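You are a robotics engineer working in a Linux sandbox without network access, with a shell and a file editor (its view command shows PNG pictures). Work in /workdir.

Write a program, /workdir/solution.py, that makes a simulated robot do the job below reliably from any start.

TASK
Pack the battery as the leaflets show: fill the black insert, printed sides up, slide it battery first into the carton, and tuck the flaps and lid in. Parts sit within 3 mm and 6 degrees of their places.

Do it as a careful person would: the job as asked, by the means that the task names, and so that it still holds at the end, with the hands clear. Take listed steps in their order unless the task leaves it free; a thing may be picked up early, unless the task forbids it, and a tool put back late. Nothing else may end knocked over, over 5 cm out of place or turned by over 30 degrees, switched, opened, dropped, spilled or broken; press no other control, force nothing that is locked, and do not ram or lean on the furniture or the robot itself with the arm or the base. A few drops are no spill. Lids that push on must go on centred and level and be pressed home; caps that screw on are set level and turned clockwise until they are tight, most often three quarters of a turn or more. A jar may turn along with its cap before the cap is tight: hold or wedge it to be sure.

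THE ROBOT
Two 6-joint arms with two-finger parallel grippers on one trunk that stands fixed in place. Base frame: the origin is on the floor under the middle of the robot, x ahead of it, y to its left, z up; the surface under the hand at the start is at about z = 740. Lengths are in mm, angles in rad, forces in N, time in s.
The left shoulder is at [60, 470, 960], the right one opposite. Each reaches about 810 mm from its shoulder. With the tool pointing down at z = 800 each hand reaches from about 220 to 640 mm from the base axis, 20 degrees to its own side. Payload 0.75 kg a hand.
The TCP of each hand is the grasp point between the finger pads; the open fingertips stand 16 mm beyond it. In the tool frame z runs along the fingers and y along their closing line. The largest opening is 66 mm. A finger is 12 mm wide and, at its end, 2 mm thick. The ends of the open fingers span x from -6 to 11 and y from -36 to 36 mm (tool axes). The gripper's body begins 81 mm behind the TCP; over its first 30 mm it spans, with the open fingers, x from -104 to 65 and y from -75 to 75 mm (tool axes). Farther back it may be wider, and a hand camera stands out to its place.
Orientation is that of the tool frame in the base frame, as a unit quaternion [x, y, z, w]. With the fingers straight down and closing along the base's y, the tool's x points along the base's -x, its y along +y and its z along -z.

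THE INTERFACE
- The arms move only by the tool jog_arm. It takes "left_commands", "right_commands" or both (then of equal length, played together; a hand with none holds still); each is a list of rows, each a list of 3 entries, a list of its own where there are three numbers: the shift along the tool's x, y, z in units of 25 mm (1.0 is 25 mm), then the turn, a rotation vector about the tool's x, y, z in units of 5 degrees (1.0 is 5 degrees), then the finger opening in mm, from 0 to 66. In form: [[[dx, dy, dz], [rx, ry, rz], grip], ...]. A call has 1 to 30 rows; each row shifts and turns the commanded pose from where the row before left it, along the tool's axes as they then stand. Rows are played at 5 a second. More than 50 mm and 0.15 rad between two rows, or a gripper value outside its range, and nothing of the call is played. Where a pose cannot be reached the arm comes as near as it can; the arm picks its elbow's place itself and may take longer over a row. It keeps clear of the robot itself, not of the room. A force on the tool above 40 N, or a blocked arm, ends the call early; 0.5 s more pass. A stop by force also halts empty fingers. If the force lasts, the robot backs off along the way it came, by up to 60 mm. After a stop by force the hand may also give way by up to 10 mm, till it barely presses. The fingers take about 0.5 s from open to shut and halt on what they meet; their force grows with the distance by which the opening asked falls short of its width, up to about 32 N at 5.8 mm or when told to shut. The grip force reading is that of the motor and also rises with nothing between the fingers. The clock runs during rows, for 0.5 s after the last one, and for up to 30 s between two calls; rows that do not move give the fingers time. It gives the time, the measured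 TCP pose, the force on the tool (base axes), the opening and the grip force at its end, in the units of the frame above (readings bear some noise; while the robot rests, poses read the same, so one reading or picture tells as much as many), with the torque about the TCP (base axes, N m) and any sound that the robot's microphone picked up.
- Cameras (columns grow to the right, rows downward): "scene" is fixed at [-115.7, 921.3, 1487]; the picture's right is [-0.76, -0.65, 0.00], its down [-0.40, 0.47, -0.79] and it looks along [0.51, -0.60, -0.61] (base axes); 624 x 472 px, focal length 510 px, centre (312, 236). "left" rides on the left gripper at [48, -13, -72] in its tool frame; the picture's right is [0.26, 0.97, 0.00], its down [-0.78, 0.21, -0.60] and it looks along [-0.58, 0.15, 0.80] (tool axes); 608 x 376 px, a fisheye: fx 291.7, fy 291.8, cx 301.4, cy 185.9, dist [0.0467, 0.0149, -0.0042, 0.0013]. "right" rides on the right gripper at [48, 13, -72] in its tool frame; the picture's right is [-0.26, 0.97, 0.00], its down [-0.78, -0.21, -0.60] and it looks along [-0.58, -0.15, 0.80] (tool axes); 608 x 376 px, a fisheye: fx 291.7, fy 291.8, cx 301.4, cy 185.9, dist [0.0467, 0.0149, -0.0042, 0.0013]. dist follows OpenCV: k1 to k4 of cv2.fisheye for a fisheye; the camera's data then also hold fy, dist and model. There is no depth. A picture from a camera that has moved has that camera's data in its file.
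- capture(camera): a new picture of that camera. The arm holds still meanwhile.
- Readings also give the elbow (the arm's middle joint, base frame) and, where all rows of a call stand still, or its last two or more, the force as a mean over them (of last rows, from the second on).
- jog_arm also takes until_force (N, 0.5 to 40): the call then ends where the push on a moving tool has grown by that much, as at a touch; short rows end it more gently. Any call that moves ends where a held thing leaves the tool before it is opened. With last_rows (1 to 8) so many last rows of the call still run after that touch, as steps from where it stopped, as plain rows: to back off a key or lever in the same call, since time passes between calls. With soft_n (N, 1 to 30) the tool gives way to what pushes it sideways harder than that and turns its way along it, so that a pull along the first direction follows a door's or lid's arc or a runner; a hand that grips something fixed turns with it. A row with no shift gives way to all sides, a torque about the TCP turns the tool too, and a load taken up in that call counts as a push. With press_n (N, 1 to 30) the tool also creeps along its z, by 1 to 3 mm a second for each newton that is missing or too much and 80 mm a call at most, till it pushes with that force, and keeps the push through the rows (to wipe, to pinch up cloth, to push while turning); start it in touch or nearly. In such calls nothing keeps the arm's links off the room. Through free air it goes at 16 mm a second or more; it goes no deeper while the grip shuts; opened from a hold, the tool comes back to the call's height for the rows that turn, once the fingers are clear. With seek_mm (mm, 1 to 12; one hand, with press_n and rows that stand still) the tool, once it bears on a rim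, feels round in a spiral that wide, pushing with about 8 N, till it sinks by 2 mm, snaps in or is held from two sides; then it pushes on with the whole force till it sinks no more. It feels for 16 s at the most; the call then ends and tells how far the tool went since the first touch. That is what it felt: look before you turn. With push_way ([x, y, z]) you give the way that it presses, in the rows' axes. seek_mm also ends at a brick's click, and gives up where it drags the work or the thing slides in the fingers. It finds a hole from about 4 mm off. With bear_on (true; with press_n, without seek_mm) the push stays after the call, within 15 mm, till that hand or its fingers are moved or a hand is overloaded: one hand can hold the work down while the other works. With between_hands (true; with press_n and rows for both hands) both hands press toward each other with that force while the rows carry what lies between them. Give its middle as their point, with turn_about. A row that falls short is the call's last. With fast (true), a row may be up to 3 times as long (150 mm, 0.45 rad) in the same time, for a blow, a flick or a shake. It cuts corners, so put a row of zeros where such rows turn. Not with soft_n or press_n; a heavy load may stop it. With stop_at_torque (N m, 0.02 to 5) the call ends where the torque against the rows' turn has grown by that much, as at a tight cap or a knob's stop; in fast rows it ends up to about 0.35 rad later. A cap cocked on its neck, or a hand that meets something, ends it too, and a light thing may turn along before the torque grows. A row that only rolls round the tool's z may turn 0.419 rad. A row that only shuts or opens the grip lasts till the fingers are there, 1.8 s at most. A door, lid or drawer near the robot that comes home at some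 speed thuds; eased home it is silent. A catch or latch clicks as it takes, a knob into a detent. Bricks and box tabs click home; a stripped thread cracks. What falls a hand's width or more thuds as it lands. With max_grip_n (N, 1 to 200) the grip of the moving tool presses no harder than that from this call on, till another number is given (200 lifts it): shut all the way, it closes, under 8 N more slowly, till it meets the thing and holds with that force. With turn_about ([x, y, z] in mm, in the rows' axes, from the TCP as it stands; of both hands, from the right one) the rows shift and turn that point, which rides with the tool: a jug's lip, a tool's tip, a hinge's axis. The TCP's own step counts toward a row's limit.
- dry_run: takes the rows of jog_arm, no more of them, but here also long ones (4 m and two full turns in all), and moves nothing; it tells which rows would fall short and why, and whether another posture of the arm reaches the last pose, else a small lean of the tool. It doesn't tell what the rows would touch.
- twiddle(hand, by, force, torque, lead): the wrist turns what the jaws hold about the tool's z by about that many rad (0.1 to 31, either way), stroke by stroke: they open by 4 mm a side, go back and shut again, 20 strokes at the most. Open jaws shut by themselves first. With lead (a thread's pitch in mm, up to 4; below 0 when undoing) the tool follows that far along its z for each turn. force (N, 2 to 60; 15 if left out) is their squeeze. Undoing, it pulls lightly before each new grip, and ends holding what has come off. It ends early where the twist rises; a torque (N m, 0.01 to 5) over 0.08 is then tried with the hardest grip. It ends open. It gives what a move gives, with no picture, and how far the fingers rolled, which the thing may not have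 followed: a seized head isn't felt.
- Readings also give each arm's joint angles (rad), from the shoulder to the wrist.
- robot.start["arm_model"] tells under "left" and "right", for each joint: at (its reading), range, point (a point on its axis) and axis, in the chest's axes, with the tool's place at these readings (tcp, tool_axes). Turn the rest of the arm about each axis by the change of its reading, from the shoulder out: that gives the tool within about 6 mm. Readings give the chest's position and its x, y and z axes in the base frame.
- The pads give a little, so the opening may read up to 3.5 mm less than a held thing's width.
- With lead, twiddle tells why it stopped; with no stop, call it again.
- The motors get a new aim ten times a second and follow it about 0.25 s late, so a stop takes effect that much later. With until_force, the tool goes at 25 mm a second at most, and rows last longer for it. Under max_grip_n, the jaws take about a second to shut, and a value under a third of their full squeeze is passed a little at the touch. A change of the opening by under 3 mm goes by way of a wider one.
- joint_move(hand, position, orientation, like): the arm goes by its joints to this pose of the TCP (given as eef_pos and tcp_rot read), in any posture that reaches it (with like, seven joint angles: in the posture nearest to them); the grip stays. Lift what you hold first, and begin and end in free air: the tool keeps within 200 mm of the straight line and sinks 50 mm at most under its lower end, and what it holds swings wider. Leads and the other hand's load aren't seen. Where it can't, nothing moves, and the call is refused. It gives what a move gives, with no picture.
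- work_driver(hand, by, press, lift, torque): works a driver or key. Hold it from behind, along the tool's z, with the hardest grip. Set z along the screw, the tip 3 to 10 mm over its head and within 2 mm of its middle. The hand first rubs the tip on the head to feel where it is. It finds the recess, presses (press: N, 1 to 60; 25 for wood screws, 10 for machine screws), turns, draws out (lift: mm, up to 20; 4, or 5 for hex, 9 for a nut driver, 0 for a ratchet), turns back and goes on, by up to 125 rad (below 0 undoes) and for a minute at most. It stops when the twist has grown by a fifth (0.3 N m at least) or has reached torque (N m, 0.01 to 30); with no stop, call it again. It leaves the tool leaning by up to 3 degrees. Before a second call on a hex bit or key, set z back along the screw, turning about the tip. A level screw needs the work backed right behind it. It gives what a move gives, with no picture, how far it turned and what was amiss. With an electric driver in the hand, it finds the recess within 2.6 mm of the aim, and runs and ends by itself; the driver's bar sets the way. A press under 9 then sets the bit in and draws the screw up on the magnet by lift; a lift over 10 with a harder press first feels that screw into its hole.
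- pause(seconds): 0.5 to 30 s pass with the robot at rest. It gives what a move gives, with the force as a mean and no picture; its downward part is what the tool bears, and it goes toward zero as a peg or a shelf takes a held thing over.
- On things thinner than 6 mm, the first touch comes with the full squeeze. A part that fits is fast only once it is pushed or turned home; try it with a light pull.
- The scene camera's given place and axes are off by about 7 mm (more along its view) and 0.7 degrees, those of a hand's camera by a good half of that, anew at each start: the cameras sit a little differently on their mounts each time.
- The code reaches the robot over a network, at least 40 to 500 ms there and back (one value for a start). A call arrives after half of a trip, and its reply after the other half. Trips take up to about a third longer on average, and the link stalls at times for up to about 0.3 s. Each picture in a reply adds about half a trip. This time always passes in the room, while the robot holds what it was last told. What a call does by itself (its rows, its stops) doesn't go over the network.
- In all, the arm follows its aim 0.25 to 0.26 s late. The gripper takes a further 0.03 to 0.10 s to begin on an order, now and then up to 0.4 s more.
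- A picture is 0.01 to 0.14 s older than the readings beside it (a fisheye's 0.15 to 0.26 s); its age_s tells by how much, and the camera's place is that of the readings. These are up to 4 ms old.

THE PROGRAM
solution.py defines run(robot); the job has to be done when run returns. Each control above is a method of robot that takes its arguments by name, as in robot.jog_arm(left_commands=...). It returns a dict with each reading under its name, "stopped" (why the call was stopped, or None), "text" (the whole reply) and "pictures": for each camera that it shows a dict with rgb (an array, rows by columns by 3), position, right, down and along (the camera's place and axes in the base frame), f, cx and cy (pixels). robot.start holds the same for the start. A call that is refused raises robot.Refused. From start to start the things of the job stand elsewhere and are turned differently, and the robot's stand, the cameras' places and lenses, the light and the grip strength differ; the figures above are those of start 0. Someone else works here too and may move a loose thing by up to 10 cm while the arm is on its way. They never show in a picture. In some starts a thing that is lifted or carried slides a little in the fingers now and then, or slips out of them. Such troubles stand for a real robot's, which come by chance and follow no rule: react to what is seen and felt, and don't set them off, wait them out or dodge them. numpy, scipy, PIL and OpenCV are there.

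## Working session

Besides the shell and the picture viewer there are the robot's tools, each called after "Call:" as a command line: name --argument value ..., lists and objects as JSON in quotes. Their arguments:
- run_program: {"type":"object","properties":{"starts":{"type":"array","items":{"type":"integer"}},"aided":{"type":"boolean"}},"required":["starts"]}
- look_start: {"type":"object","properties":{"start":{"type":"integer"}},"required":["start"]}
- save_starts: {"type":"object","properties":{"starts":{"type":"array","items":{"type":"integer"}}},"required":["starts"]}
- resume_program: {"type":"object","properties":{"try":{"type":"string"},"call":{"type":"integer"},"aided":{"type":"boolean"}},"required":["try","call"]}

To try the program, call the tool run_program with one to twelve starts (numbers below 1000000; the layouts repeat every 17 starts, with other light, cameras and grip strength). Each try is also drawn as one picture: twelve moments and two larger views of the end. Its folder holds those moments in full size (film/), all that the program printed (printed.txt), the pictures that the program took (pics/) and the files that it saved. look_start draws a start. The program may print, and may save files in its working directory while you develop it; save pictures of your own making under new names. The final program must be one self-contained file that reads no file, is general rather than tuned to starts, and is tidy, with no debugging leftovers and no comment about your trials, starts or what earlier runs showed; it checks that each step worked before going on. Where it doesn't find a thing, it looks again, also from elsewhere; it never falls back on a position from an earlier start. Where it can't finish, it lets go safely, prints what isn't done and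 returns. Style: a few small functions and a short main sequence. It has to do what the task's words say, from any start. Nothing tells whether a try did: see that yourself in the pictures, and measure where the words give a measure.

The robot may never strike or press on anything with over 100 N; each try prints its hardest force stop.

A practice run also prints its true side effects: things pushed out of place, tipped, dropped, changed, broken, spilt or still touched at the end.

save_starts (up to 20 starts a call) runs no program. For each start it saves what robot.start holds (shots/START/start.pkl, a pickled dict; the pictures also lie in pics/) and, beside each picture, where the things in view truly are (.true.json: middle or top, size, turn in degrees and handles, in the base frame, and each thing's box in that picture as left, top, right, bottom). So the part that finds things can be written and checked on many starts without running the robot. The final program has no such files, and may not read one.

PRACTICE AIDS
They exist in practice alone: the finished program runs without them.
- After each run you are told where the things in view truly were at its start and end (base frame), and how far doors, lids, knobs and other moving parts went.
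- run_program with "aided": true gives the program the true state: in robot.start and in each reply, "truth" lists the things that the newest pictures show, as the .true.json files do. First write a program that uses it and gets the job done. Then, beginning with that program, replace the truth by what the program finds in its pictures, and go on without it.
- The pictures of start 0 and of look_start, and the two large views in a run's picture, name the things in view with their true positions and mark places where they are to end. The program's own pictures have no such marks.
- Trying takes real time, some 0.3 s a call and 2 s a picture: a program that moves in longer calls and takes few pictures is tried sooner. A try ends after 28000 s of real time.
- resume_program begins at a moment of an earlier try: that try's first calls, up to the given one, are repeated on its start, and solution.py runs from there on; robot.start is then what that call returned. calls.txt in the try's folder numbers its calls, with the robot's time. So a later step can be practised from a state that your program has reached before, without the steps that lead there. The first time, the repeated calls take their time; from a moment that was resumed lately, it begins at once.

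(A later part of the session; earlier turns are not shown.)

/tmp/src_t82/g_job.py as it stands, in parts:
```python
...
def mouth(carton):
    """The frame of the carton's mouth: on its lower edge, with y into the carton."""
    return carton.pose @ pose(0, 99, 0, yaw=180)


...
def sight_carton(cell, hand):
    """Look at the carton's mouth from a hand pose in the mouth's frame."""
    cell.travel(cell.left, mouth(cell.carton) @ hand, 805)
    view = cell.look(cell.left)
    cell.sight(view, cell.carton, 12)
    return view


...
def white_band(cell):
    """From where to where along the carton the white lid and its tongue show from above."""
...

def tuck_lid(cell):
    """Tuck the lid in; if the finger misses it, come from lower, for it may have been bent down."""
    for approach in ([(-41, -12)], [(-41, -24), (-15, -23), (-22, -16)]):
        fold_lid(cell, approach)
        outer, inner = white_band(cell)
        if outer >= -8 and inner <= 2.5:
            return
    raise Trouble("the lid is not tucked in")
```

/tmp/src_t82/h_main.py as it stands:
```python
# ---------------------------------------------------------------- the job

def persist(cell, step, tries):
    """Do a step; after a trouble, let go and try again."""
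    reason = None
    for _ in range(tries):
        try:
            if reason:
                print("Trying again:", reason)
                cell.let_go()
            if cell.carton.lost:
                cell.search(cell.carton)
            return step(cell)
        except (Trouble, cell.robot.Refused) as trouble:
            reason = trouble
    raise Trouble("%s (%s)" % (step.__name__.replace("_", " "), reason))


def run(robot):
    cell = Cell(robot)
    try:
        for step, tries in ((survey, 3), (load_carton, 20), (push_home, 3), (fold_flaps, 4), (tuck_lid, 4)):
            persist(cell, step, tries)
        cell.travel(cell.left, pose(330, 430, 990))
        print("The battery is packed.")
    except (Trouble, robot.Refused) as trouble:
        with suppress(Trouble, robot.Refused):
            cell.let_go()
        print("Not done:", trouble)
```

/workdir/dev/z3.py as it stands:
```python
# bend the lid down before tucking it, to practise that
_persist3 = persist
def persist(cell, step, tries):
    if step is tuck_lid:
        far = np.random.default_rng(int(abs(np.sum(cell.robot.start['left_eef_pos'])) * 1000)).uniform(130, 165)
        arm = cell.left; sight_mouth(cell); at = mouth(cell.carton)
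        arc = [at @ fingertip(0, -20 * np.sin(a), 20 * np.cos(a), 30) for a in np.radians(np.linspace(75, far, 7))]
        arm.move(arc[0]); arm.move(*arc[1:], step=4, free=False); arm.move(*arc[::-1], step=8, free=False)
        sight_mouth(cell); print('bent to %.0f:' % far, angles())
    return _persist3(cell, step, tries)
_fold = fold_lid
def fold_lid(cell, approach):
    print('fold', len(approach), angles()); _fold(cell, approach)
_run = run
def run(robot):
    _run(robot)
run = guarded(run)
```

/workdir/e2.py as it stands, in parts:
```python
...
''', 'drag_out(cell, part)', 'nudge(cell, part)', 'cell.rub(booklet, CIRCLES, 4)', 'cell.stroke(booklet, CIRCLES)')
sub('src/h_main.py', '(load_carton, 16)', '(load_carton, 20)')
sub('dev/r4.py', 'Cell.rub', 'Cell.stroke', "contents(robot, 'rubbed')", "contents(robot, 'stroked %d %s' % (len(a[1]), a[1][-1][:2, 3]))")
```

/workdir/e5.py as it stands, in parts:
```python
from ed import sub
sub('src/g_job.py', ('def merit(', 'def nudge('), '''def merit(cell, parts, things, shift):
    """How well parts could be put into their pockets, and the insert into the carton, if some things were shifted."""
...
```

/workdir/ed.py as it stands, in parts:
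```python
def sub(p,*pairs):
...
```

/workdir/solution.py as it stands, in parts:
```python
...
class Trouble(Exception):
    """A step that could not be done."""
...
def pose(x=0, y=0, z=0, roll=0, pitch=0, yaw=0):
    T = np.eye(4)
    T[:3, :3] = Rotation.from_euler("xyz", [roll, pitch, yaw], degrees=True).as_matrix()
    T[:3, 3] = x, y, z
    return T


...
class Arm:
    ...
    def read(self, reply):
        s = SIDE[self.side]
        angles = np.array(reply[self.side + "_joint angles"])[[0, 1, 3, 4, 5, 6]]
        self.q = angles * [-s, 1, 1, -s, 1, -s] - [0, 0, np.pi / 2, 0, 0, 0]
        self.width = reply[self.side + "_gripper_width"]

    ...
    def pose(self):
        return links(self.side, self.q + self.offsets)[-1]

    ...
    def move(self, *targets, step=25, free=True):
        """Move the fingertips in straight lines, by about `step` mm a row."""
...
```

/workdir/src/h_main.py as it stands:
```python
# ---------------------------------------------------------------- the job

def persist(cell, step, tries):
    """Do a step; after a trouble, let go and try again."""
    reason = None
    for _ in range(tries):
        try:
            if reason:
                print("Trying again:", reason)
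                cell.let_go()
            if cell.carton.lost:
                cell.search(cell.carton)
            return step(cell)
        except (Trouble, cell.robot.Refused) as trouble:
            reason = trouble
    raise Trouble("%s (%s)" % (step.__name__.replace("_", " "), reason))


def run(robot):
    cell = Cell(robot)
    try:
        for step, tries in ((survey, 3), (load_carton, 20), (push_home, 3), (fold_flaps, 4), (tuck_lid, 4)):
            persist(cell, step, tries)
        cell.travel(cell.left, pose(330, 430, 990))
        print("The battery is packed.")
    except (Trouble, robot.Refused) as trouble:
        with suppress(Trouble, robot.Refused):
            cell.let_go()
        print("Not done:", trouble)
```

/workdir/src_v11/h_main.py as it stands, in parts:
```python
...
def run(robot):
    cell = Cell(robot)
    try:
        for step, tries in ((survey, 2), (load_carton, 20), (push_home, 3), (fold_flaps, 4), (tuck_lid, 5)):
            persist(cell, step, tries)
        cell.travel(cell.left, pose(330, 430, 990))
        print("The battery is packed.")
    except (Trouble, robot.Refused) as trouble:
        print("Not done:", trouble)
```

Call:
run_program --starts '[3050,3055,3056,3057,3058,3059,3060,3061,3062,3063]' --aided true

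```text
start 3050: the program ran to its end; ended at 779 s after 346 calls; force stops 0; side effects: none; picture: runs/114_start3050/film.png
truly, at the start (base frame, mm): pocket insert middle [237.0, 213.0, 747.0], turned -111.0 degrees; replacement battery middle [449.0, 154.0, 762.0], turned -88.0 degrees; warranty booklet middle [457.0, -35.0, 761.0], turned -88.0 degrees; adhesive strip pack middle [423.0, 53.0, 761.0], turned -88.0 degrees; adhesive strip pack middle [483.0, 56.0, 761.0], turned -88.0 degrees; open battery carton middle [320.0, 490.0, 780.0], turned 180.0 degrees; dust flap middle [376.0, 382.0, 781.0], turned to 105.0 degrees (shut 0.0, open 150.0); leaflet middle [549.0, 523.0, 873.0], turned -97.0 degrees; carton lid middle [320.0, 381.0, 769.0], turned to 100.0 degrees (shut 0.0, open 175.0); tuck tongue middle [320.0, 366.0, 768.0], turned to 80.0 degrees (shut -20.0, open 90.0); parts rest middle [452.0, 65.0, 750.0], turned -88.0 degrees; dust flap middle [264.0, 382.0, 781.0], turned to 105.0 degrees (shut 0.0, open 150.0); white cell nest middle [475.0, -288.0, 746.0], turned -90.0 degrees; leaflet middle [656.0, 64.0, 873.0], turned -86.0 degrees; blue cell nest middle [475.0, -373.0, 746.0], turned -90.0 degrees; slim sample battery middle [625.0, -297.0, 762.0], turned 0.0 degrees
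truly, at the end (base frame, mm): pocket insert middle [319.0, 492.0, 779.0], turned -90.0 degrees; open battery carton middle [321.0, 490.0, 780.0], turned -180.0 degrees; dust flap middle [273.0, 384.0, 781.0], turned to 45.0 degrees (shut 0.0, open 150.0); dust flap middle [368.0, 385.0, 781.0], turned to 45.2 degrees (shut 0.0, open 150.0); carton lid middle [321.0, 383.0, 765.0], turned to 130.3 degrees (shut 0.0, open 175.0); tuck tongue middle [321.0, 371.0, 757.0], turned to 82.3 degrees (shut -20.0, open 90.0); leaflet middle [549.0, 523.0, 873.0], turned -97.0 degrees; yellow cell nest middle [475.0, -458.0, 746.0], turned -90.0 degrees; blue cell nest middle [475.0, -373.0, 746.0], turned -90.0 degrees; white cell nest middle [475.0, -288.0, 746.0], turned -90.0 degrees; parts rest middle [452.0, 65.0, 750.0], turned -88.0 degrees; long sample battery middle [625.0, -453.0, 762.0], turned 0.0 degrees; short sample battery middle [625.0, -375.0, 762.0], turned 0.0 degrees; cell rest middle [625.0, -375.0, 750.0], turned -90.0 degrees; slim sample battery middle [625.0, -297.0, 762.0], turned 0.0 degrees; leaflet middle [656.0, 64.0, 873.0], turned -86.0 degrees
truly, parts that move: dust flap turns from 0 (shut) to 150 (open) degrees: 105 at the start, 44.5 to 105 on the way, 45 at the end; carton lid turns from 0 (shut) to 175 (open) degrees: 100 at the start, 100 to 161.6 on the way, 130.3 at the end; tuck tongue turns from -20 (shut) to 90 (open) degrees: 80 at the start, 80 to 82.3 on the way, 82.3 at the end; dust flap turns from 0 (shut) to 150 (open) degrees: 105 at the start, -0 to 105 on the way, 43.8 at the end; dust flap turns from 0 (shut) to 150 (open) degrees: 105 at the start, 105 to 105 on the way, 105 at the end; dust flap turns from 0 (shut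) to 150 (open) degrees: 105 at the start, 45.1 to 105 on the way, 45.2 at the end; dust flap turns from 0 (shut) to 150 (open) degrees: 105 at the start, 105 to 105 on the way, 105 at the end; dust flap turns from 0 (shut) to 150 (open) degrees: 105 at the start, 105 to 105 on the way, 105 at the end
#259 bent to 154: flaps 44 44 lid 131 tongue 80
#259 fold 1 flaps 44 44 lid 131 tongue 80
#268 fold 3 flaps 44 44 lid 131 tongue 80
#277 Trying again: the lid is not tucked in
#280 fold 1 flaps 44 45 lid 131 tongue 82
#290 fold 3 flaps 44 45 lid 131 tongue 82
#299 Trying again: the lid is not tucked in
#302 fold 1 flaps 45 45 lid 130 tongue 82
#312 fold 3 flaps 45 45 lid 130 tongue 82
#321 Trying again: the lid is not tucked in
#324 fold 1 flaps 45 45 lid 129 tongue 82
#334 fold 3 flaps 45 45 lid 129 tongue 82
#346 Not done: tuck lid (the lid is not tucked in)

start 3055: the program ran to its end; ended at 589 s after 275 calls; force stops 0; side effects: none; picture: runs/114_start3055/film.png
truly, at the start (base frame, mm): pocket insert middle [301.0, 131.0, 747.0], turned -65.0 degrees; replacement battery middle [521.0, 231.0, 762.0], turned -92.0 degrees; warranty booklet middle [515.0, 41.0, 761.0], turned -92.0 degrees; adhesive strip pack middle [488.0, 132.0, 761.0], turned -92.0 degrees; adhesive strip pack middle [548.0, 130.0, 761.0], turned -92.0 degrees; open battery carton middle [370.0, 440.0, 780.0], turned 180.0 degrees; dust flap middle [426.0, 332.0, 781.0], turned to 105.0 degrees (shut 0.0, open 150.0); tuck tongue middle [370.0, 316.0, 768.0], turned to 80.0 degrees (shut -20.0, open 90.0); carton lid middle [370.0, 331.0, 769.0], turned to 100.0 degrees (shut 0.0, open 175.0); parts rest middle [518.0, 141.0, 750.0], turned -92.0 degrees
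truly, at the end (base frame, mm): open battery carton middle [370.0, 440.0, 780.0], turned 180.0 degrees; tuck tongue middle [370.0, 344.0, 788.0], turned to -7.4 degrees (shut -20.0, open 90.0); carton lid middle [370.0, 338.0, 780.0], turned to 11.5 degrees (shut 0.0, open 175.0); blue cell nest middle [525.0, -423.0, 746.0], turned -90.0 degrees; yellow cell nest middle [525.0, -508.0, 746.0], turned -90.0 degrees; white cell nest middle [525.0, -338.0, 746.0], turned -90.0 degrees; short sample battery middle [675.0, -425.0, 762.0], turned 0.0 degrees; leaflet middle [712.0, 483.0, 873.0], turned -94.0 degrees; long sample battery middle [675.0, -503.0, 762.0], turned 0.0 degrees; slim sample battery middle [675.0, -347.0, 762.0], turned 0.0 degrees; cell rest middle [675.0, -425.0, 750.0], turned -90.0 degrees; parts rest middle [518.0, 141.0, 750.0], turned -92.0 degrees
truly, parts that move: dust flap turns from 0 (shut) to 150 (open) degrees: 105 at the start, 5.7 to 105 on the way, 5.7 at the end; tuck tongue turns from -20 (shut) to 90 (open) degrees: 80 at the start, -25 to 80.1 on the way, -7.4 at the end; carton lid turns from 0 (shut) to 175 (open) degrees: 100 at the start, -0 to 138.6 on the way, 11.5 at the end; dust flap turns from 0 (shut) to 150 (open) degrees: 105 at the start, -0 to 105 on the way, 5.7 at the end; dust flap turns from 0 (shut) to 150 (open) degrees: 105 at the start, 1.7 to 105 on the way, 5.7 at the end; dust flap turns from 0 (shut) to 150 (open) degrees: 105 at the start, 105 to 105 on the way, 105 at the end; dust flap turns from 0 (shut) to 150 (open) degrees: 105 at the start, 105 to 105 on the way, 105 at the end; dust flap turns from 0 (shut) to 150 (open) degrees: 105 at the start, 105 to 105 on the way, 105 at the end
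#256 bent to 130: flaps 44 44 lid 117 tongue 80
#256 fold 1 flaps 44 44 lid 117 tongue 80
#265 fold 3 flaps 44 44 lid 117 tongue 80
#275 The battery is packed.

start 3056: the program ran to its end; ended at 552 s after 266 calls; force stops 0; side effects: none; picture: runs/114_start3056/film.png
truly, at the start (base frame, mm): pocket insert middle [227.0, 86.0, 747.0], turned -74.0 degrees; replacement battery middle [412.0, 129.0, 762.0], turned -99.0 degrees; warranty booklet middle [383.0, -59.0, 761.0], turned -99.0 degrees; adhesive strip pack middle [367.0, 34.0, 761.0], turned -99.0 degrees; adhesive strip pack middle [427.0, 25.0, 761.0], turned -99.0 degrees; open battery carton middle [320.0, 440.0, 780.0], turned 180.0 degrees; dust flap middle [376.0, 332.0, 781.0], turned to 105.0 degrees (shut 0.0, open 150.0); tuck tongue middle [320.0, 316.0, 768.0], turned to 80.0 degrees (shut -20.0, open 90.0); carton lid middle [320.0, 331.0, 769.0], turned to 100.0 degrees (shut 0.0, open 175.0); dust flap middle [264.0, 332.0, 781.0], turned to 105.0 degrees (shut 0.0, open 150.0); parts rest middle [399.0, 40.0, 750.0], turned -99.0 degrees; leaflet middle [653.0, 476.0, 873.0], turned -88.0 degrees; leaflet middle [649.0, 14.0, 873.0], turned -92.0 degrees
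truly, at the end (base frame, mm): open battery carton middle [321.0, 440.0, 780.0], turned 180.0 degrees; tuck tongue middle [321.0, 344.0, 788.0], turned to -7.2 degrees (shut -20.0, open 90.0); carton lid middle [321.0, 338.0, 780.0], turned to 11.3 degrees (shut 0.0, open 175.0); blue cell nest middle [475.0, -423.0, 746.0], turned -90.0 degrees; yellow cell nest middle [475.0, -508.0, 746.0], turned -90.0 degrees; white cell nest middle [475.0, -338.0, 746.0], turned -90.0 degrees; leaflet middle [653.0, 476.0, 873.0], turned -88.0 degrees; short sample battery middle [625.0, -425.0, 762.0], turned 0.0 degrees; long sample battery middle [625.0, -503.0, 762.0], turned 0.0 degrees; slim sample battery middle [625.0, -347.0, 762.0], turned 0.0 degrees; cell rest middle [625.0, -425.0, 750.0], turned -90.0 degrees
truly, parts that move: dust flap turns from 0 (shut) to 150 (open) degrees: 105 at the start, -0 to 105 on the way, 5.6 at the end; tuck tongue turns from -20 (shut) to 90 (open) degrees: 80 at the start, -25 to 80.1 on the way, -7.2 at the end; carton lid turns from 0 (shut) to 175 (open) degrees: 100 at the start, -0 to 150.4 on the way, 11.3 at the end; dust flap turns from 0 (shut) to 150 (open) degrees: 105 at the start, -0 to 105 on the way, 43.4 at the end; dust flap turns from 0 (shut) to 150 (open) degrees: 105 at the start, 5.6 to 105 on the way, 5.6 at the end; dust flap turns from 0 (shut) to 150 (open) degrees: 105 at the start, 105 to 105 on the way, 105 at the end; dust flap turns from 0 (shut) to 150 (open) degrees: 105 at the start, 105 to 105 on the way, 105 at the end; dust flap turns from 0 (shut) to 150 (open) degrees: 105 at the start, 105 to 105 on the way, 105 at the end
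#87 Trying again: the strip pack does not lie in its pocket
#247 bent to 138: flaps 43 44 lid 124 tongue 80
#247 fold 1 flaps 43 44 lid 124 tongue 80
#256 fold 3 flaps 43 44 lid 124 tongue 80
#266 The battery is packed.

start 3057: the program ran to its end; ended at 780 s after 357 calls; force stops 0; side effects: none; picture: runs/114_start3057/film.png
truly, at the start (base frame, mm): pocket insert middle [332.0, 37.0, 747.0], turned 90.0 degrees; replacement battery middle [459.0, 208.0, 762.0], turned -88.0 degrees; warranty booklet middle [467.0, 19.0, 761.0], turned -88.0 degrees; adhesive strip pack middle [433.0, 107.0, 761.0], turned -88.0 degrees; adhesive strip pack middle [493.0, 110.0, 761.0], turned -88.0 degrees; open battery carton middle [320.0, 440.0, 780.0], turned 180.0 degrees; tuck tongue middle [320.0, 316.0, 768.0], turned to 80.0 degrees (shut -20.0, open 90.0); dust flap middle [264.0, 332.0, 781.0], turned to 105.0 degrees (shut 0.0, open 150.0); dust flap middle [376.0, 332.0, 781.0], turned to 105.0 degrees (shut 0.0, open 150.0); carton lid middle [320.0, 331.0, 769.0], turned to 100.0 degrees (shut 0.0, open 175.0); parts rest middle [463.0, 119.0, 750.0], turned -88.0 degrees; leaflet middle [676.0, 15.0, 873.0], turned -85.0 degrees
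truly, at the end (base frame, mm): open battery carton middle [321.0, 440.0, 780.0], turned 180.0 degrees; dust flap middle [274.0, 335.0, 781.0], turned to 44.8 degrees (shut 0.0, open 150.0); dust flap middle [368.0, 335.0, 781.0], turned to 44.9 degrees (shut 0.0, open 150.0); carton lid middle [321.0, 333.0, 765.0], turned to 129.8 degrees (shut 0.0, open 175.0); tuck tongue middle [321.0, 321.0, 757.0], turned to 80.2 degrees (shut -20.0, open 90.0); parts rest middle [463.0, 119.0, 750.0], turned -88.0 degrees; blue cell nest middle [475.0, -423.0, 746.0], turned -90.0 degrees; yellow cell nest middle [475.0, -508.0, 746.0], turned -90.0 degrees; white cell nest middle [475.0, -338.0, 746.0], turned -90.0 degrees; short sample battery middle [625.0, -425.0, 762.0], turned 0.0 degrees; long sample battery middle [625.0, -503.0, 762.0], turned 0.0 degrees; slim sample battery middle [625.0, -347.0, 762.0], turned 0.0 degrees; cell rest middle [625.0, -425.0, 750.0], turned -90.0 degrees; leaflet middle [666.0, 482.0, 873.0], turned -97.0 degrees
truly, parts that move: tuck tongue turns from -20 (shut) to 90 (open) degrees: 80 at the start, 80 to 80.2 on the way, 80.2 at the end; dust flap turns from 0 (shut) to 150 (open) degrees: 105 at the start, 105 to 105 on the way, 105 at the end; dust flap turns from 0 (shut) to 150 (open) degrees: 105 at the start, -0 to 105 on the way, 44.5 at the end; carton lid turns from 0 (shut) to 175 (open) degrees: 100 at the start, 100 to 165.8 on the way, 129.8 at the end; dust flap turns from 0 (shut) to 150 (open) degrees: 105 at the start, 105 to 105 on the way, 105 at the end; dust flap turns from 0 (shut) to 150 (open) degrees: 105 at the start, 105 to 105 on the way, 105 at the end; dust flap turns from 0 (shut) to 150 (open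) degrees: 105 at the start, 105 to 105 on the way, 105 at the end; dust flap turns from 0 (shut) to 150 (open) degrees: 105 at the start, 105 to 105 on the way, 105 at the end
#99 Trying again: the strip pack does not lie in its pocket
#273 bent to 160: flaps 44 44 lid 134 tongue 80
#273 fold 1 flaps 44 44 lid 134 tongue 80
#282 fold 3 flaps 44 44 lid 134 tongue 80
#291 Trying again: the lid is not tucked in
#294 fold 1 flaps 44 44 lid 131 tongue 80
#303 fold 3 flaps 44 44 lid 131 tongue 80
#312 Trying again: the lid is not tucked in
#315 fold 1 flaps 44 45 lid 130 tongue 80
#324 fold 3 flaps 44 45 lid 130 tongue 80
#333 Trying again: the lid is not tucked in
#336 fold 1 flaps 45 45 lid 130 tongue 80
#345 fold 3 flaps 45 45 lid 130 tongue 80
#357 Not done: tuck lid (the lid is not tucked in)

start 3058: the program ran to its end; ended at 568 s after 273 calls; force stops 0; side effects: none; picture: runs/114_start3058/film.png
truly, at the start (base frame, mm): pocket insert middle [353.0, 66.0, 747.0], turned 75.0 degrees; replacement battery middle [530.0, 178.0, 762.0], turned -85.0 degrees; warranty booklet middle [547.0, -11.0, 761.0], turned -85.0 degrees; adhesive strip pack middle [509.0, 76.0, 761.0], turned -85.0 degrees; adhesive strip pack middle [569.0, 81.0, 761.0], turned -85.0 degrees; open battery carton middle [420.0, 490.0, 780.0], turned 180.0 degrees; tuck tongue middle [420.0, 366.0, 768.0], turned to 80.0 degrees (shut -20.0, open 90.0); parts rest middle [538.0, 88.0, 750.0], turned -85.0 degrees; carton lid middle [420.0, 381.0, 769.0], turned to 100.0 degrees (shut 0.0, open 175.0); dust flap middle [476.0, 382.0, 781.0], turned to 105.0 degrees (shut 0.0, open 150.0); white cell nest middle [575.0, -288.0, 746.0], turned -90.0 degrees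; blue cell nest middle [575.0, -373.0, 746.0], turned -90.0 degrees; leaflet middle [729.0, 72.0, 873.0], turned -88.0 degrees
truly, at the end (base frame, mm): open battery carton middle [421.0, 490.0, 780.0], turned 180.0 degrees; tuck tongue middle [421.0, 394.0, 788.0], turned to -7.4 degrees (shut -20.0, open 90.0); carton lid middle [421.0, 388.0, 780.0], turned to 11.5 degrees (shut 0.0, open 175.0); yellow cell nest middle [575.0, -458.0, 746.0], turned -90.0 degrees; blue cell nest middle [575.0, -373.0, 746.0], turned -90.0 degrees; white cell nest middle [575.0, -288.0, 746.0], turned -90.0 degrees; leaflet middle [689.0, 530.0, 873.0], turned -87.0 degrees
truly, parts that move: tuck tongue turns from -20 (shut) to 90 (open) degrees: 80 at the start, -25 to 80.1 on the way, -7.4 at the end; carton lid turns from 0 (shut) to 175 (open) degrees: 100 at the start, -0 to 158.2 on the way, 11.5 at the end; dust flap turns from 0 (shut) to 150 (open) degrees: 105 at the start, 105 to 105 on the way, 105 at the end; dust flap turns from 0 (shut) to 150 (open) degrees: 105 at the start, -0 to 105 on the way, 5.7 at the end; dust flap turns from 0 (shut) to 150 (open) degrees: 105 at the start, -0 to 105 on the way, 43.9 at the end; dust flap turns from 0 (shut) to 150 (open) degrees: 105 at the start, 105 to 105 on the way, 105 at the end; dust flap turns from 0 (shut) to 150 (open) degrees: 105 at the start, 105 to 105 on the way, 105 at the end; dust flap turns from 0 (shut) to 150 (open) degrees: 44.4 at the start, 1.7 to 44.4 on the way, 5.7 at the end
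#254 bent to 145: flaps 44 44 lid 129 tongue 80
#254 fold 1 flaps 44 44 lid 129 tongue 80
#263 fold 3 flaps 44 44 lid 128 tongue 80
#273 The battery is packed.

start 3059: the program ran to its end; ended at 814 s after 340 calls; force stops 0; side effects: none; picture: runs/114_start3059/film.png
truly, at the start (base frame, mm): pocket insert middle [281.0, 132.0, 747.0], turned -71.0 degrees; replacement battery middle [488.0, 283.0, 762.0], turned -85.0 degrees; warranty booklet middle [506.0, 94.0, 761.0], turned -85.0 degrees; adhesive strip pack middle [468.0, 181.0, 761.0], turned -85.0 degrees; adhesive strip pack middle [528.0, 186.0, 761.0], turned -85.0 degrees; open battery carton middle [370.0, 540.0, 780.0], turned 180.0 degrees; dust flap middle [426.0, 432.0, 781.0], turned to 105.0 degrees (shut 0.0, open 150.0); carton lid middle [370.0, 431.0, 769.0], turned to 100.0 degrees (shut 0.0, open 175.0); tuck tongue middle [370.0, 416.0, 768.0], turned to 80.0 degrees (shut -20.0, open 90.0); dust flap middle [314.0, 432.0, 781.0], turned to 105.0 degrees (shut 0.0, open 150.0); leaflet middle [645.0, 576.0, 873.0], turned -87.0 degrees; parts rest middle [497.0, 194.0, 750.0], turned -85.0 degrees
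truly, at the end (base frame, mm): open battery carton middle [370.0, 551.0, 788.0], turned -180.0 degrees; dust flap middle [324.0, 445.0, 780.0], turned to 44.5 degrees (shut 0.0, open 150.0); dust flap middle [419.0, 446.0, 780.0], turned to 44.3 degrees (shut 0.0, open 150.0); carton lid middle [371.0, 444.0, 765.0], turned to 116.8 degrees (shut 0.0, open 175.0); tuck tongue middle [372.0, 431.0, 759.0], turned to 80.1 degrees (shut -20.0, open 90.0); parts rest middle [497.0, 194.0, 750.0], turned -85.0 degrees; yellow cell nest middle [525.0, -408.0, 746.0], turned -90.0 degrees; leaflet middle [645.0, 576.0, 873.0], turned -87.0 degrees; blue cell nest middle [525.0, -323.0, 746.0], turned -90.0 degrees; white cell nest middle [525.0, -238.0, 746.0], turned -90.0 degrees; long sample battery middle [675.0, -403.0, 762.0], turned 0.0 degrees; short sample battery middle [675.0, -325.0, 762.0], turned 0.0 degrees; leaflet middle [699.0, 118.0, 873.0], turned -85.0 degrees; cell rest middle [675.0, -325.0, 750.0], turned -90.0 degrees
truly, parts that move: dust flap turns from 0 (shut) to 150 (open) degrees: 105 at the start, 105 to 105 on the way, 105 at the end; carton lid turns from 0 (shut) to 175 (open) degrees: 100 at the start, 100 to 141.4 on the way, 116.8 at the end; tuck tongue turns from -20 (shut) to 90 (open) degrees: 80 at the start, 80 to 80.1 on the way, 80.1 at the end; dust flap turns from 0 (shut) to 150 (open) degrees: 105 at the start, -0 to 105 on the way, 43.5 at the end; dust flap turns from 0 (shut) to 150 (open) degrees: 105 at the start, -0 to 105 on the way, 43.6 at the end; dust flap turns from 0 (shut) to 150 (open) degrees: 105 at the start, 105 to 105 on the way, 105 at the end; dust flap turns from 0 (shut) to 150 (open) degrees: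 105 at the start, 105 to 105 on the way, 105 at the end; dust flap turns from 0 (shut) to 150 (open) degrees: 105 at the start, 105 to 105 on the way, 105 at the end
#265 bent to 136: flaps 43 44 lid 119 tongue 80
#265 fold 1 flaps 43 44 lid 119 tongue 80
#276 fold 3 flaps 44 44 lid 119 tongue 80
#287 Trying again: the lid is not tucked in
#290 fold 1 flaps 44 44 lid 117 tongue 80
#293 Trying again: the carton is not where it was
#297 fold 1 flaps 44 44 lid 117 tongue 80
#306 fold 3 flaps 44 44 lid 119 tongue 80
#315 Trying again: the lid is not tucked in
#318 fold 1 flaps 44 44 lid 117 tongue 80
#328 fold 3 flaps 44 44 lid 119 tongue 80
#340 Not done: tuck lid (the lid is not tucked in)

start 3060: the program ran to its end; ended at 805 s after 357 calls; force stops 0; side effects: none; picture: runs/114_start3060/film.png
truly, at the start (base frame, mm): pocket insert middle [276.0, 124.0, 747.0], turned 93.0 degrees; replacement battery middle [417.0, 294.0, 762.0], turned -81.0 degrees; warranty booklet middle [446.0, 107.0, 761.0], turned -81.0 degrees; adhesive strip pack middle [403.0, 191.0, 761.0], turned -81.0 degrees; adhesive strip pack middle [462.0, 200.0, 761.0], turned -81.0 degrees; open battery carton middle [370.0, 490.0, 780.0], turned 180.0 degrees; dust flap middle [425.0, 382.0, 781.0], turned to 105.0 degrees (shut 0.0, open 150.0); carton lid middle [369.0, 381.0, 769.0], turned to 100.0 degrees (shut 0.0, open 175.0); tuck tongue middle [369.0, 366.0, 768.0], turned to 80.0 degrees (shut -20.0, open 90.0); dust flap middle [313.0, 383.0, 781.0], turned to 105.0 degrees (shut 0.0, open 150.0); parts rest middle [431.0, 205.0, 750.0], turned -81.0 degrees; leaflet middle [670.0, 57.0, 873.0], turned -90.0 degrees; leaflet middle [723.0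, 527.0, 873.0], turned -95.0 degrees; white cell nest middle [525.0, -288.0, 746.0], turned -90.0 degrees
truly, at the end (base frame, mm): pocket insert middle [370.0, 478.0, 779.0], turned -90.0 degrees; open battery carton middle [371.0, 477.0, 780.0], turned -180.0 degrees; dust flap middle [324.0, 371.0, 781.0], turned to 44.6 degrees (shut 0.0, open 150.0); dust flap middle [418.0, 371.0, 781.0], turned to 44.8 degrees (shut 0.0, open 150.0); carton lid middle [371.0, 369.0, 766.0], turned to 127.4 degrees (shut 0.0, open 175.0); tuck tongue middle [371.0, 357.0, 758.0], turned to 79.0 degrees (shut -20.0, open 90.0); parts rest middle [431.0, 205.0, 750.0], turned -81.0 degrees; yellow cell nest middle [525.0, -458.0, 746.0], turned -90.0 degrees; blue cell nest middle [525.0, -373.0, 746.0], turned -90.0 degrees; white cell nest middle [525.0, -288.0, 746.0], turned -90.0 degrees; leaflet middle [723.0, 527.0, 873.0], turned -95.0 degrees; leaflet middle [670.0, 57.0, 873.0], turned -90.0 degrees; long sample battery middle [675.0, -453.0, 762.0], turned 0.0 degrees; short sample battery middle [675.0, -375.0, 762.0], turned 0.0 degrees; cell rest middle [675.0, -375.0, 750.0], turned -90.0 degrees; slim sample battery middle [675.0, -297.0, 762.0], turned 0.0 degrees
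truly, parts that move: dust flap turns from 0 (shut) to 150 (open) degrees: 105 at the start, 105 to 105 on the way, 105 at the end; carton lid turns from 0 (shut) to 175 (open) degrees: 100 at the start, 100 to 162.7 on the way, 127.4 at the end; tuck tongue turns from -20 (shut) to 90 (open) degrees: 80 at the start, 79 to 80.1 on the way, 79 at the end; dust flap turns from 0 (shut) to 150 (open) degrees: 105 at the start, 105 to 105 on the way, 105 at the end; dust flap turns from 0 (shut) to 150 (open) degrees: 105 at the start, 42.8 to 105 on the way, 43.7 at the end; dust flap turns from 0 (shut) to 150 (open) degrees: 105 at the start, 44.6 to 105 on the way, 44.6 at the end; dust flap turns from 0 (shut) to 150 (open) degrees: 105 at the start, 42.6 to 105 on the way, 44.4 at the end; dust flap turns from 0 (shut) to 150 (open) degrees: 105 at the start, -0 to 105 on the way, 44.4 at the end
#74 Trying again: the strip pack does not lie in its pocket
#91 Trying again: the strip pack had to be nudged
#273 bent to 155: flaps 44 44 lid 132 tongue 80
#273 fold 1 flaps 44 44 lid 132 tongue 80
#282 fold 3 flaps 44 44 lid 131 tongue 80
#291 Trying again: the lid is not tucked in
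#294 fold 1 flaps 44 44 lid 131 tongue 80
#303 fold 3 flaps 44 44 lid 131 tongue 80
#312 Trying again: the lid is not tucked in
#315 fold 1 flaps 44 44 lid 131 tongue 80
#324 fold 3 flaps 44 44 lid 131 tongue 80
#333 Trying again: the lid is not tucked in
#336 fold 1 flaps 44 45 lid 131 tongue 79
#345 fold 3 flaps 44 45 lid 130 tongue 79
#357 Not done: tuck lid (the lid is not tucked in)

start 3061: the program ran to its end; ended at 609 s after 268 calls; force stops 0; side effects: none; picture: runs/114_start3061/film.png
truly, at the start (base frame, mm): pocket insert middle [335.0, 31.0, 747.0], turned -99.0 degrees; replacement battery middle [479.0, 58.0, 762.0], turned -88.0 degrees; warranty booklet middle [487.0, -132.0, 761.0], turned -88.0 degrees; adhesive strip pack middle [453.0, -43.0, 761.0], turned -88.0 degrees; open battery carton middle [370.0, 340.0, 780.0], turned 180.0 degrees; tuck tongue middle [370.0, 216.0, 768.0], turned to 80.0 degrees (shut -20.0, open 90.0); carton lid middle [370.0, 231.0, 769.0], turned to 100.0 degrees (shut 0.0, open 175.0); dust flap middle [426.0, 232.0, 781.0], turned to 105.0 degrees (shut 0.0, open 150.0); parts rest middle [483.0, -32.0, 750.0], turned -88.0 degrees; leaflet middle [675.0, -81.0, 873.0], turned -88.0 degrees; white cell nest middle [525.0, -438.0, 746.0], turned -90.0 degrees; blue cell nest middle [525.0, -523.0, 746.0], turned -90.0 degrees; slim sample battery middle [675.0, -447.0, 762.0], turned 0.0 degrees
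truly, at the end (base frame, mm): open battery carton middle [369.0, 340.0, 780.0], turned 180.0 degrees; tuck tongue middle [369.0, 244.0, 788.0], turned to -7.3 degrees (shut -20.0, open 90.0); carton lid middle [369.0, 238.0, 780.0], turned to 11.4 degrees (shut 0.0, open 175.0); white cell nest middle [525.0, -438.0, 746.0], turned -90.0 degrees; blue cell nest middle [525.0, -523.0, 746.0], turned -90.0 degrees; yellow cell nest middle [525.0, -608.0, 746.0], turned -90.0 degrees; slim sample battery middle [675.0, -447.0, 762.0], turned 0.0 degrees; short sample battery middle [675.0, -525.0, 762.0], turned 0.0 degrees; cell rest middle [675.0, -525.0, 750.0], turned -90.0 degrees; leaflet middle [736.0, 385.0, 873.0], turned -91.0 degrees; folded red t-shirt middle [420.0, 798.0, 769.0], turned -89.0 degrees; long sample battery middle [675.0, -603.0, 762.0], turned 0.0 degrees; folded grey t-shirt middle [416.0, 788.0, 749.0], turned -91.0 degrees
truly, parts that move: tuck tongue turns from -20 (shut) to 90 (open) degrees: 80 at the start, -25 to 80.1 on the way, -7.3 at the end; carton lid turns from 0 (shut) to 175 (open) degrees: 100 at the start, -0 to 155.5 on the way, 11.4 at the end; dust flap turns from 0 (shut) to 150 (open) degrees: 105 at the start, 105 to 105 on the way, 105 at the end; dust flap turns from 0 (shut) to 150 (open) degrees: 105 at the start, 105 to 105 on the way, 105 at the end; dust flap turns from 0 (shut) to 150 (open) degrees: 105 at the start, 34.1 to 105 on the way, 43 at the end; dust flap turns from 0 (shut) to 150 (open) degrees: 105 at the start, -0 to 105 on the way, 5.7 at the end; dust flap turns from 0 (shut) to 150 (open) degrees: 105 at the start, -0 to 105 on the way, 5.7 at the end; dust flap turns from 0 (shut)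 to 150 (open) degrees: 105 at the start, 105 to 105 on the way, 105 at the end
#249 bent to 145: flaps 43 43 lid 127 tongue 80
#249 fold 1 flaps 43 43 lid 127 tongue 80
#258 fold 3 flaps 44 44 lid 127 tongue 80
#268 The battery is packed.

start 3062: the program ran to its end; ended at 746 s after 388 calls; force stops 0; side effects: none; picture: runs/114_start3062/film.png
truly, at the start (base frame, mm): pocket insert middle [345.0, -54.0, 747.0], turned 83.0 degrees; replacement battery middle [489.0, 77.0, 762.0], turned -93.0 degrees; warranty booklet middle [480.0, -113.0, 761.0], turned -93.0 degrees; adhesive strip pack middle [454.0, -22.0, 761.0], turned -93.0 degrees; adhesive strip pack middle [514.0, -25.0, 761.0], turned -93.0 degrees; open battery carton middle [370.0, 440.0, 780.0], turned 180.0 degrees; parts rest middle [485.0, -13.0, 750.0], turned -93.0 degrees; white cell nest middle [525.0, -338.0, 746.0], turned -90.0 degrees; tuck tongue middle [370.0, 316.0, 768.0], turned to 80.0 degrees (shut -20.0, open 90.0); blue cell nest middle [525.0, -423.0, 746.0], turned -90.0 degrees; dust flap middle [314.0, 332.0, 781.0], turned to 105.0 degrees (shut 0.0, open 150.0); carton lid middle [370.0, 331.0, 769.0], turned to 100.0 degrees (shut 0.0, open 175.0); dust flap middle [426.0, 332.0, 781.0], turned to 105.0 degrees (shut 0.0, open 150.0); slim sample battery middle [675.0, -347.0, 762.0], turned 0.0 degrees; yellow cell nest middle [525.0, -508.0, 746.0], turned -90.0 degrees; leaflet middle [721.0, 26.0, 873.0], turned -90.0 degrees
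truly, at the end (base frame, mm): open battery carton middle [371.0, 440.0, 780.0], turned -180.0 degrees; tuck tongue middle [371.0, 344.0, 788.0], turned to -7.4 degrees (shut -20.0, open 90.0); carton lid middle [371.0, 338.0, 780.0], turned to 11.5 degrees (shut 0.0, open 175.0); leaflet middle [603.0, 482.0, 873.0], turned -97.0 degrees; blue cell nest middle [525.0, -423.0, 746.0], turned -90.0 degrees; yellow cell nest middle [525.0, -508.0, 746.0], turned -90.0 degrees; white cell nest middle [525.0, -338.0, 746.0], turned -90.0 degrees; short sample battery middle [675.0, -425.0, 762.0], turned 0.0 degrees; long sample battery middle [675.0, -503.0, 762.0], turned 0.0 degrees; slim sample battery middle [675.0, -347.0, 762.0], turned 0.0 degrees; cell rest middle [675.0, -425.0, 750.0], turned -90.0 degrees
truly, parts that move: tuck tongue turns from -20 (shut) to 90 (open) degrees: 80 at the start, -25 to 80.1 on the way, -7.4 at the end; dust flap turns from 0 (shut) to 150 (open) degrees: 105 at the start, 105 to 105 on the way, 105 at the end; carton lid turns from 0 (shut) to 175 (open) degrees: 100 at the start, -0 to 150.2 on the way, 11.5 at the end; dust flap turns from 0 (shut) to 150 (open) degrees: 105 at the start, -0 to 105 on the way, 44.4 at the end; dust flap turns from 0 (shut) to 150 (open) degrees: 105 at the start, 5.7 to 105 on the way, 5.7 at the end; dust flap turns from 0 (shut) to 150 (open) degrees: 105 at the start, 105 to 105 on the way, 105 at the end; dust flap turns from 0 (shut) to 150 (open) degrees: 105 at the start, 105 to 105 on the way, 105 at the end; dust flap turns from 0 (shut) to 150 (open) degrees: 105 at the start, -0 to 105 on the way, 5.7 at the end
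#178 Trying again: row 9 (left hand): the held thing left the tool
#198 Trying again: the battery had to be nudged
#213 Trying again: the battery had to be nudged
#369 bent to 145: flaps 44 44 lid 124 tongue 80
#369 fold 1 flaps 44 44 lid 124 tongue 80
#378 fold 3 flaps 44 44 lid 124 tongue 80
#388 The battery is packed.

start 3063: the program ran to its end; ended at 667 s after 290 calls; force stops 0; side effects: none; picture: runs/114_start3063/film.png
truly, at the start (base frame, mm): pocket insert middle [255.0, 59.0, 747.0], turned -95.0 degrees; replacement battery middle [392.0, 47.0, 762.0], turned -79.0 degrees; warranty booklet middle [430.0, -139.0, 761.0], turned -79.0 degrees; adhesive strip pack middle [383.0, -57.0, 761.0], turned -79.0 degrees; adhesive strip pack middle [441.0, -45.0, 761.0], turned -79.0 degrees; open battery carton middle [320.0, 340.0, 780.0], turned 180.0 degrees; dust flap middle [376.0, 232.0, 781.0], turned to 105.0 degrees (shut 0.0, open 150.0); tuck tongue middle [320.0, 216.0, 768.0], turned to 80.0 degrees (shut -20.0, open 90.0); dust flap middle [264.0, 232.0, 781.0], turned to 105.0 degrees (shut 0.0, open 150.0); carton lid middle [320.0, 231.0, 769.0], turned to 100.0 degrees (shut 0.0, open 175.0); parts rest middle [410.0, -41.0, 750.0], turned -79.0 degrees; leaflet middle [672.0, -74.0, 873.0], turned -90.0 degrees; leaflet middle [655.0, 375.0, 873.0], turned -82.0 degrees; white cell nest middle [475.0, -438.0, 746.0], turned -90.0 degrees
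truly, at the end (base frame, mm): open battery carton middle [320.0, 340.0, 780.0], turned 180.0 degrees; tuck tongue middle [320.0, 244.0, 788.0], turned to -7.3 degrees (shut -20.0, open 90.0); white cell nest middle [475.0, -438.0, 746.0], turned -90.0 degrees; carton lid middle [320.0, 238.0, 780.0], turned to 11.5 degrees (shut 0.0, open 175.0); blue cell nest middle [475.0, -523.0, 746.0], turned -90.0 degrees; yellow cell nest middle [475.0, -608.0, 746.0], turned -90.0 degrees; leaflet middle [655.0, 375.0, 873.0], turned -82.0 degrees; slim sample battery middle [625.0, -447.0, 762.0], turned 0.0 degrees; short sample battery middle [625.0, -525.0, 762.0], turned 0.0 degrees; cell rest middle [625.0, -525.0, 750.0], turned -90.0 degrees; long sample battery middle [625.0, -603.0, 762.0], turned 0.0 degrees; folded red t-shirt middle [370.0, 798.0, 769.0], turned -89.0 degrees; folded grey t-shirt middle [366.0, 788.0, 749.0], turned -91.0 degrees
truly, parts that move: dust flap turns from 0 (shut) to 150 (open) degrees: 105 at the start, 32.8 to 105 on the way, 42.5 at the end; tuck tongue turns from -20 (shut) to 90 (open) degrees: 80 at the start, -25 to 80.1 on the way, -7.3 at the end; dust flap turns from 0 (shut) to 150 (open) degrees: 105 at the start, -0 to 105 on the way, 5.7 at the end; carton lid turns from 0 (shut) to 175 (open) degrees: 100 at the start, -0 to 141 on the way, 11.5 at the end; dust flap turns from 0 (shut) to 150 (open) degrees: 105 at the start, 5.7 to 105 on the way, 5.7 at the end; dust flap turns from 0 (shut) to 150 (open) degrees: 105 at the start, 105 to 105 on the way, 105 at the end; dust flap turns from 0 (shut) to 150 (open) degrees: 105 at the start, -0 to 105 on the way, 5.7 at the end; dust flap turns from 0 (shut)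 to 150 (open) degrees: 105 at the start, 105 to 105 on the way, 105 at the end
#271 bent to 134: flaps 43 43 lid 119 tongue 80
#271 fold 1 flaps 43 43 lid 119 tongue 80
#280 fold 3 flaps 43 44 lid 119 tongue 80
#290 The battery is packed.
```

```bash
cd /workdir && cat > /tmp/p.py <<'EOF'
s=open('src/g_job.py').read()
i=s.index('def fold_lid')
s=s[:i]+'''def tuck_lid(cell):
    """Scoop the tongue up with one leaning finger and bend it over, then raise the lid from below and press it shut."""
    arm, finger = cell.left, pose(roll=38) @ pose(0, 29, 0)
    arm.grip = 58
    sight_carton(cell, pose(0, -40, 35) @ finger)
    at = mouth(cell.carton)
    arm.move(at @ pose(0, -41, -23) @ finger, step=8)
    for stroke in (((-20, -23), (-22, -16), (-25, -9), (-25, 0), (-23, 7), (-19, 13), (-14, 15), (-10, 13), (-7.5, 9)),
                   ((-28, 15), (-28, -7)),
                   ((-14, -6), (-13, 0), (-11, 4), (-9, 6.5), (-7, 8), (-5, 8.5), (7, 8.5))):
        arm.move(*[at @ pose(0, y, z) @ finger for y, z in stroke], step=4, free=False)
    arm.move(at @ pose(0, -18, 10) @ finger, at @ pose(0, -22, 35) @ finger, step=8)
    outer, inner = white_band(cell)
    if outer < -8 or inner > 2.5:
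        raise Trouble("the lid is not tucked in")


'''
open('src/g_job.py','w').write(s)
from ed import sub
sub('src/h_main.py', '(tuck_lid, 4)', '(tuck_lid, 5)')
s=open('dev/z3.py').read()
s=s[:s.index('_fold = fold_lid')]+s[s.index('_run = run'):]
s=s.replace('uniform(130, 165)','uniform(118, 160)')
open('dev/z3.py','w').write(s)
EOF
PYTHONPATH=. python3 /tmp/p.py; tail -c 200 src_v11/g_job.py | cat -A | tail -5; python3 build.py final && cp solution.py final_pre115.py && python3 build.py z3.py
```

```text
rm.move(at @ pose(0, -18, 10) @ finger, at @ pose(0, -22, 35) @ finger, step=8)$
    outer, inner = white_band(cell)$
    if outer < -8 or inner > 2.5:$
        raise Trouble("the lid is not tucked in")$
```

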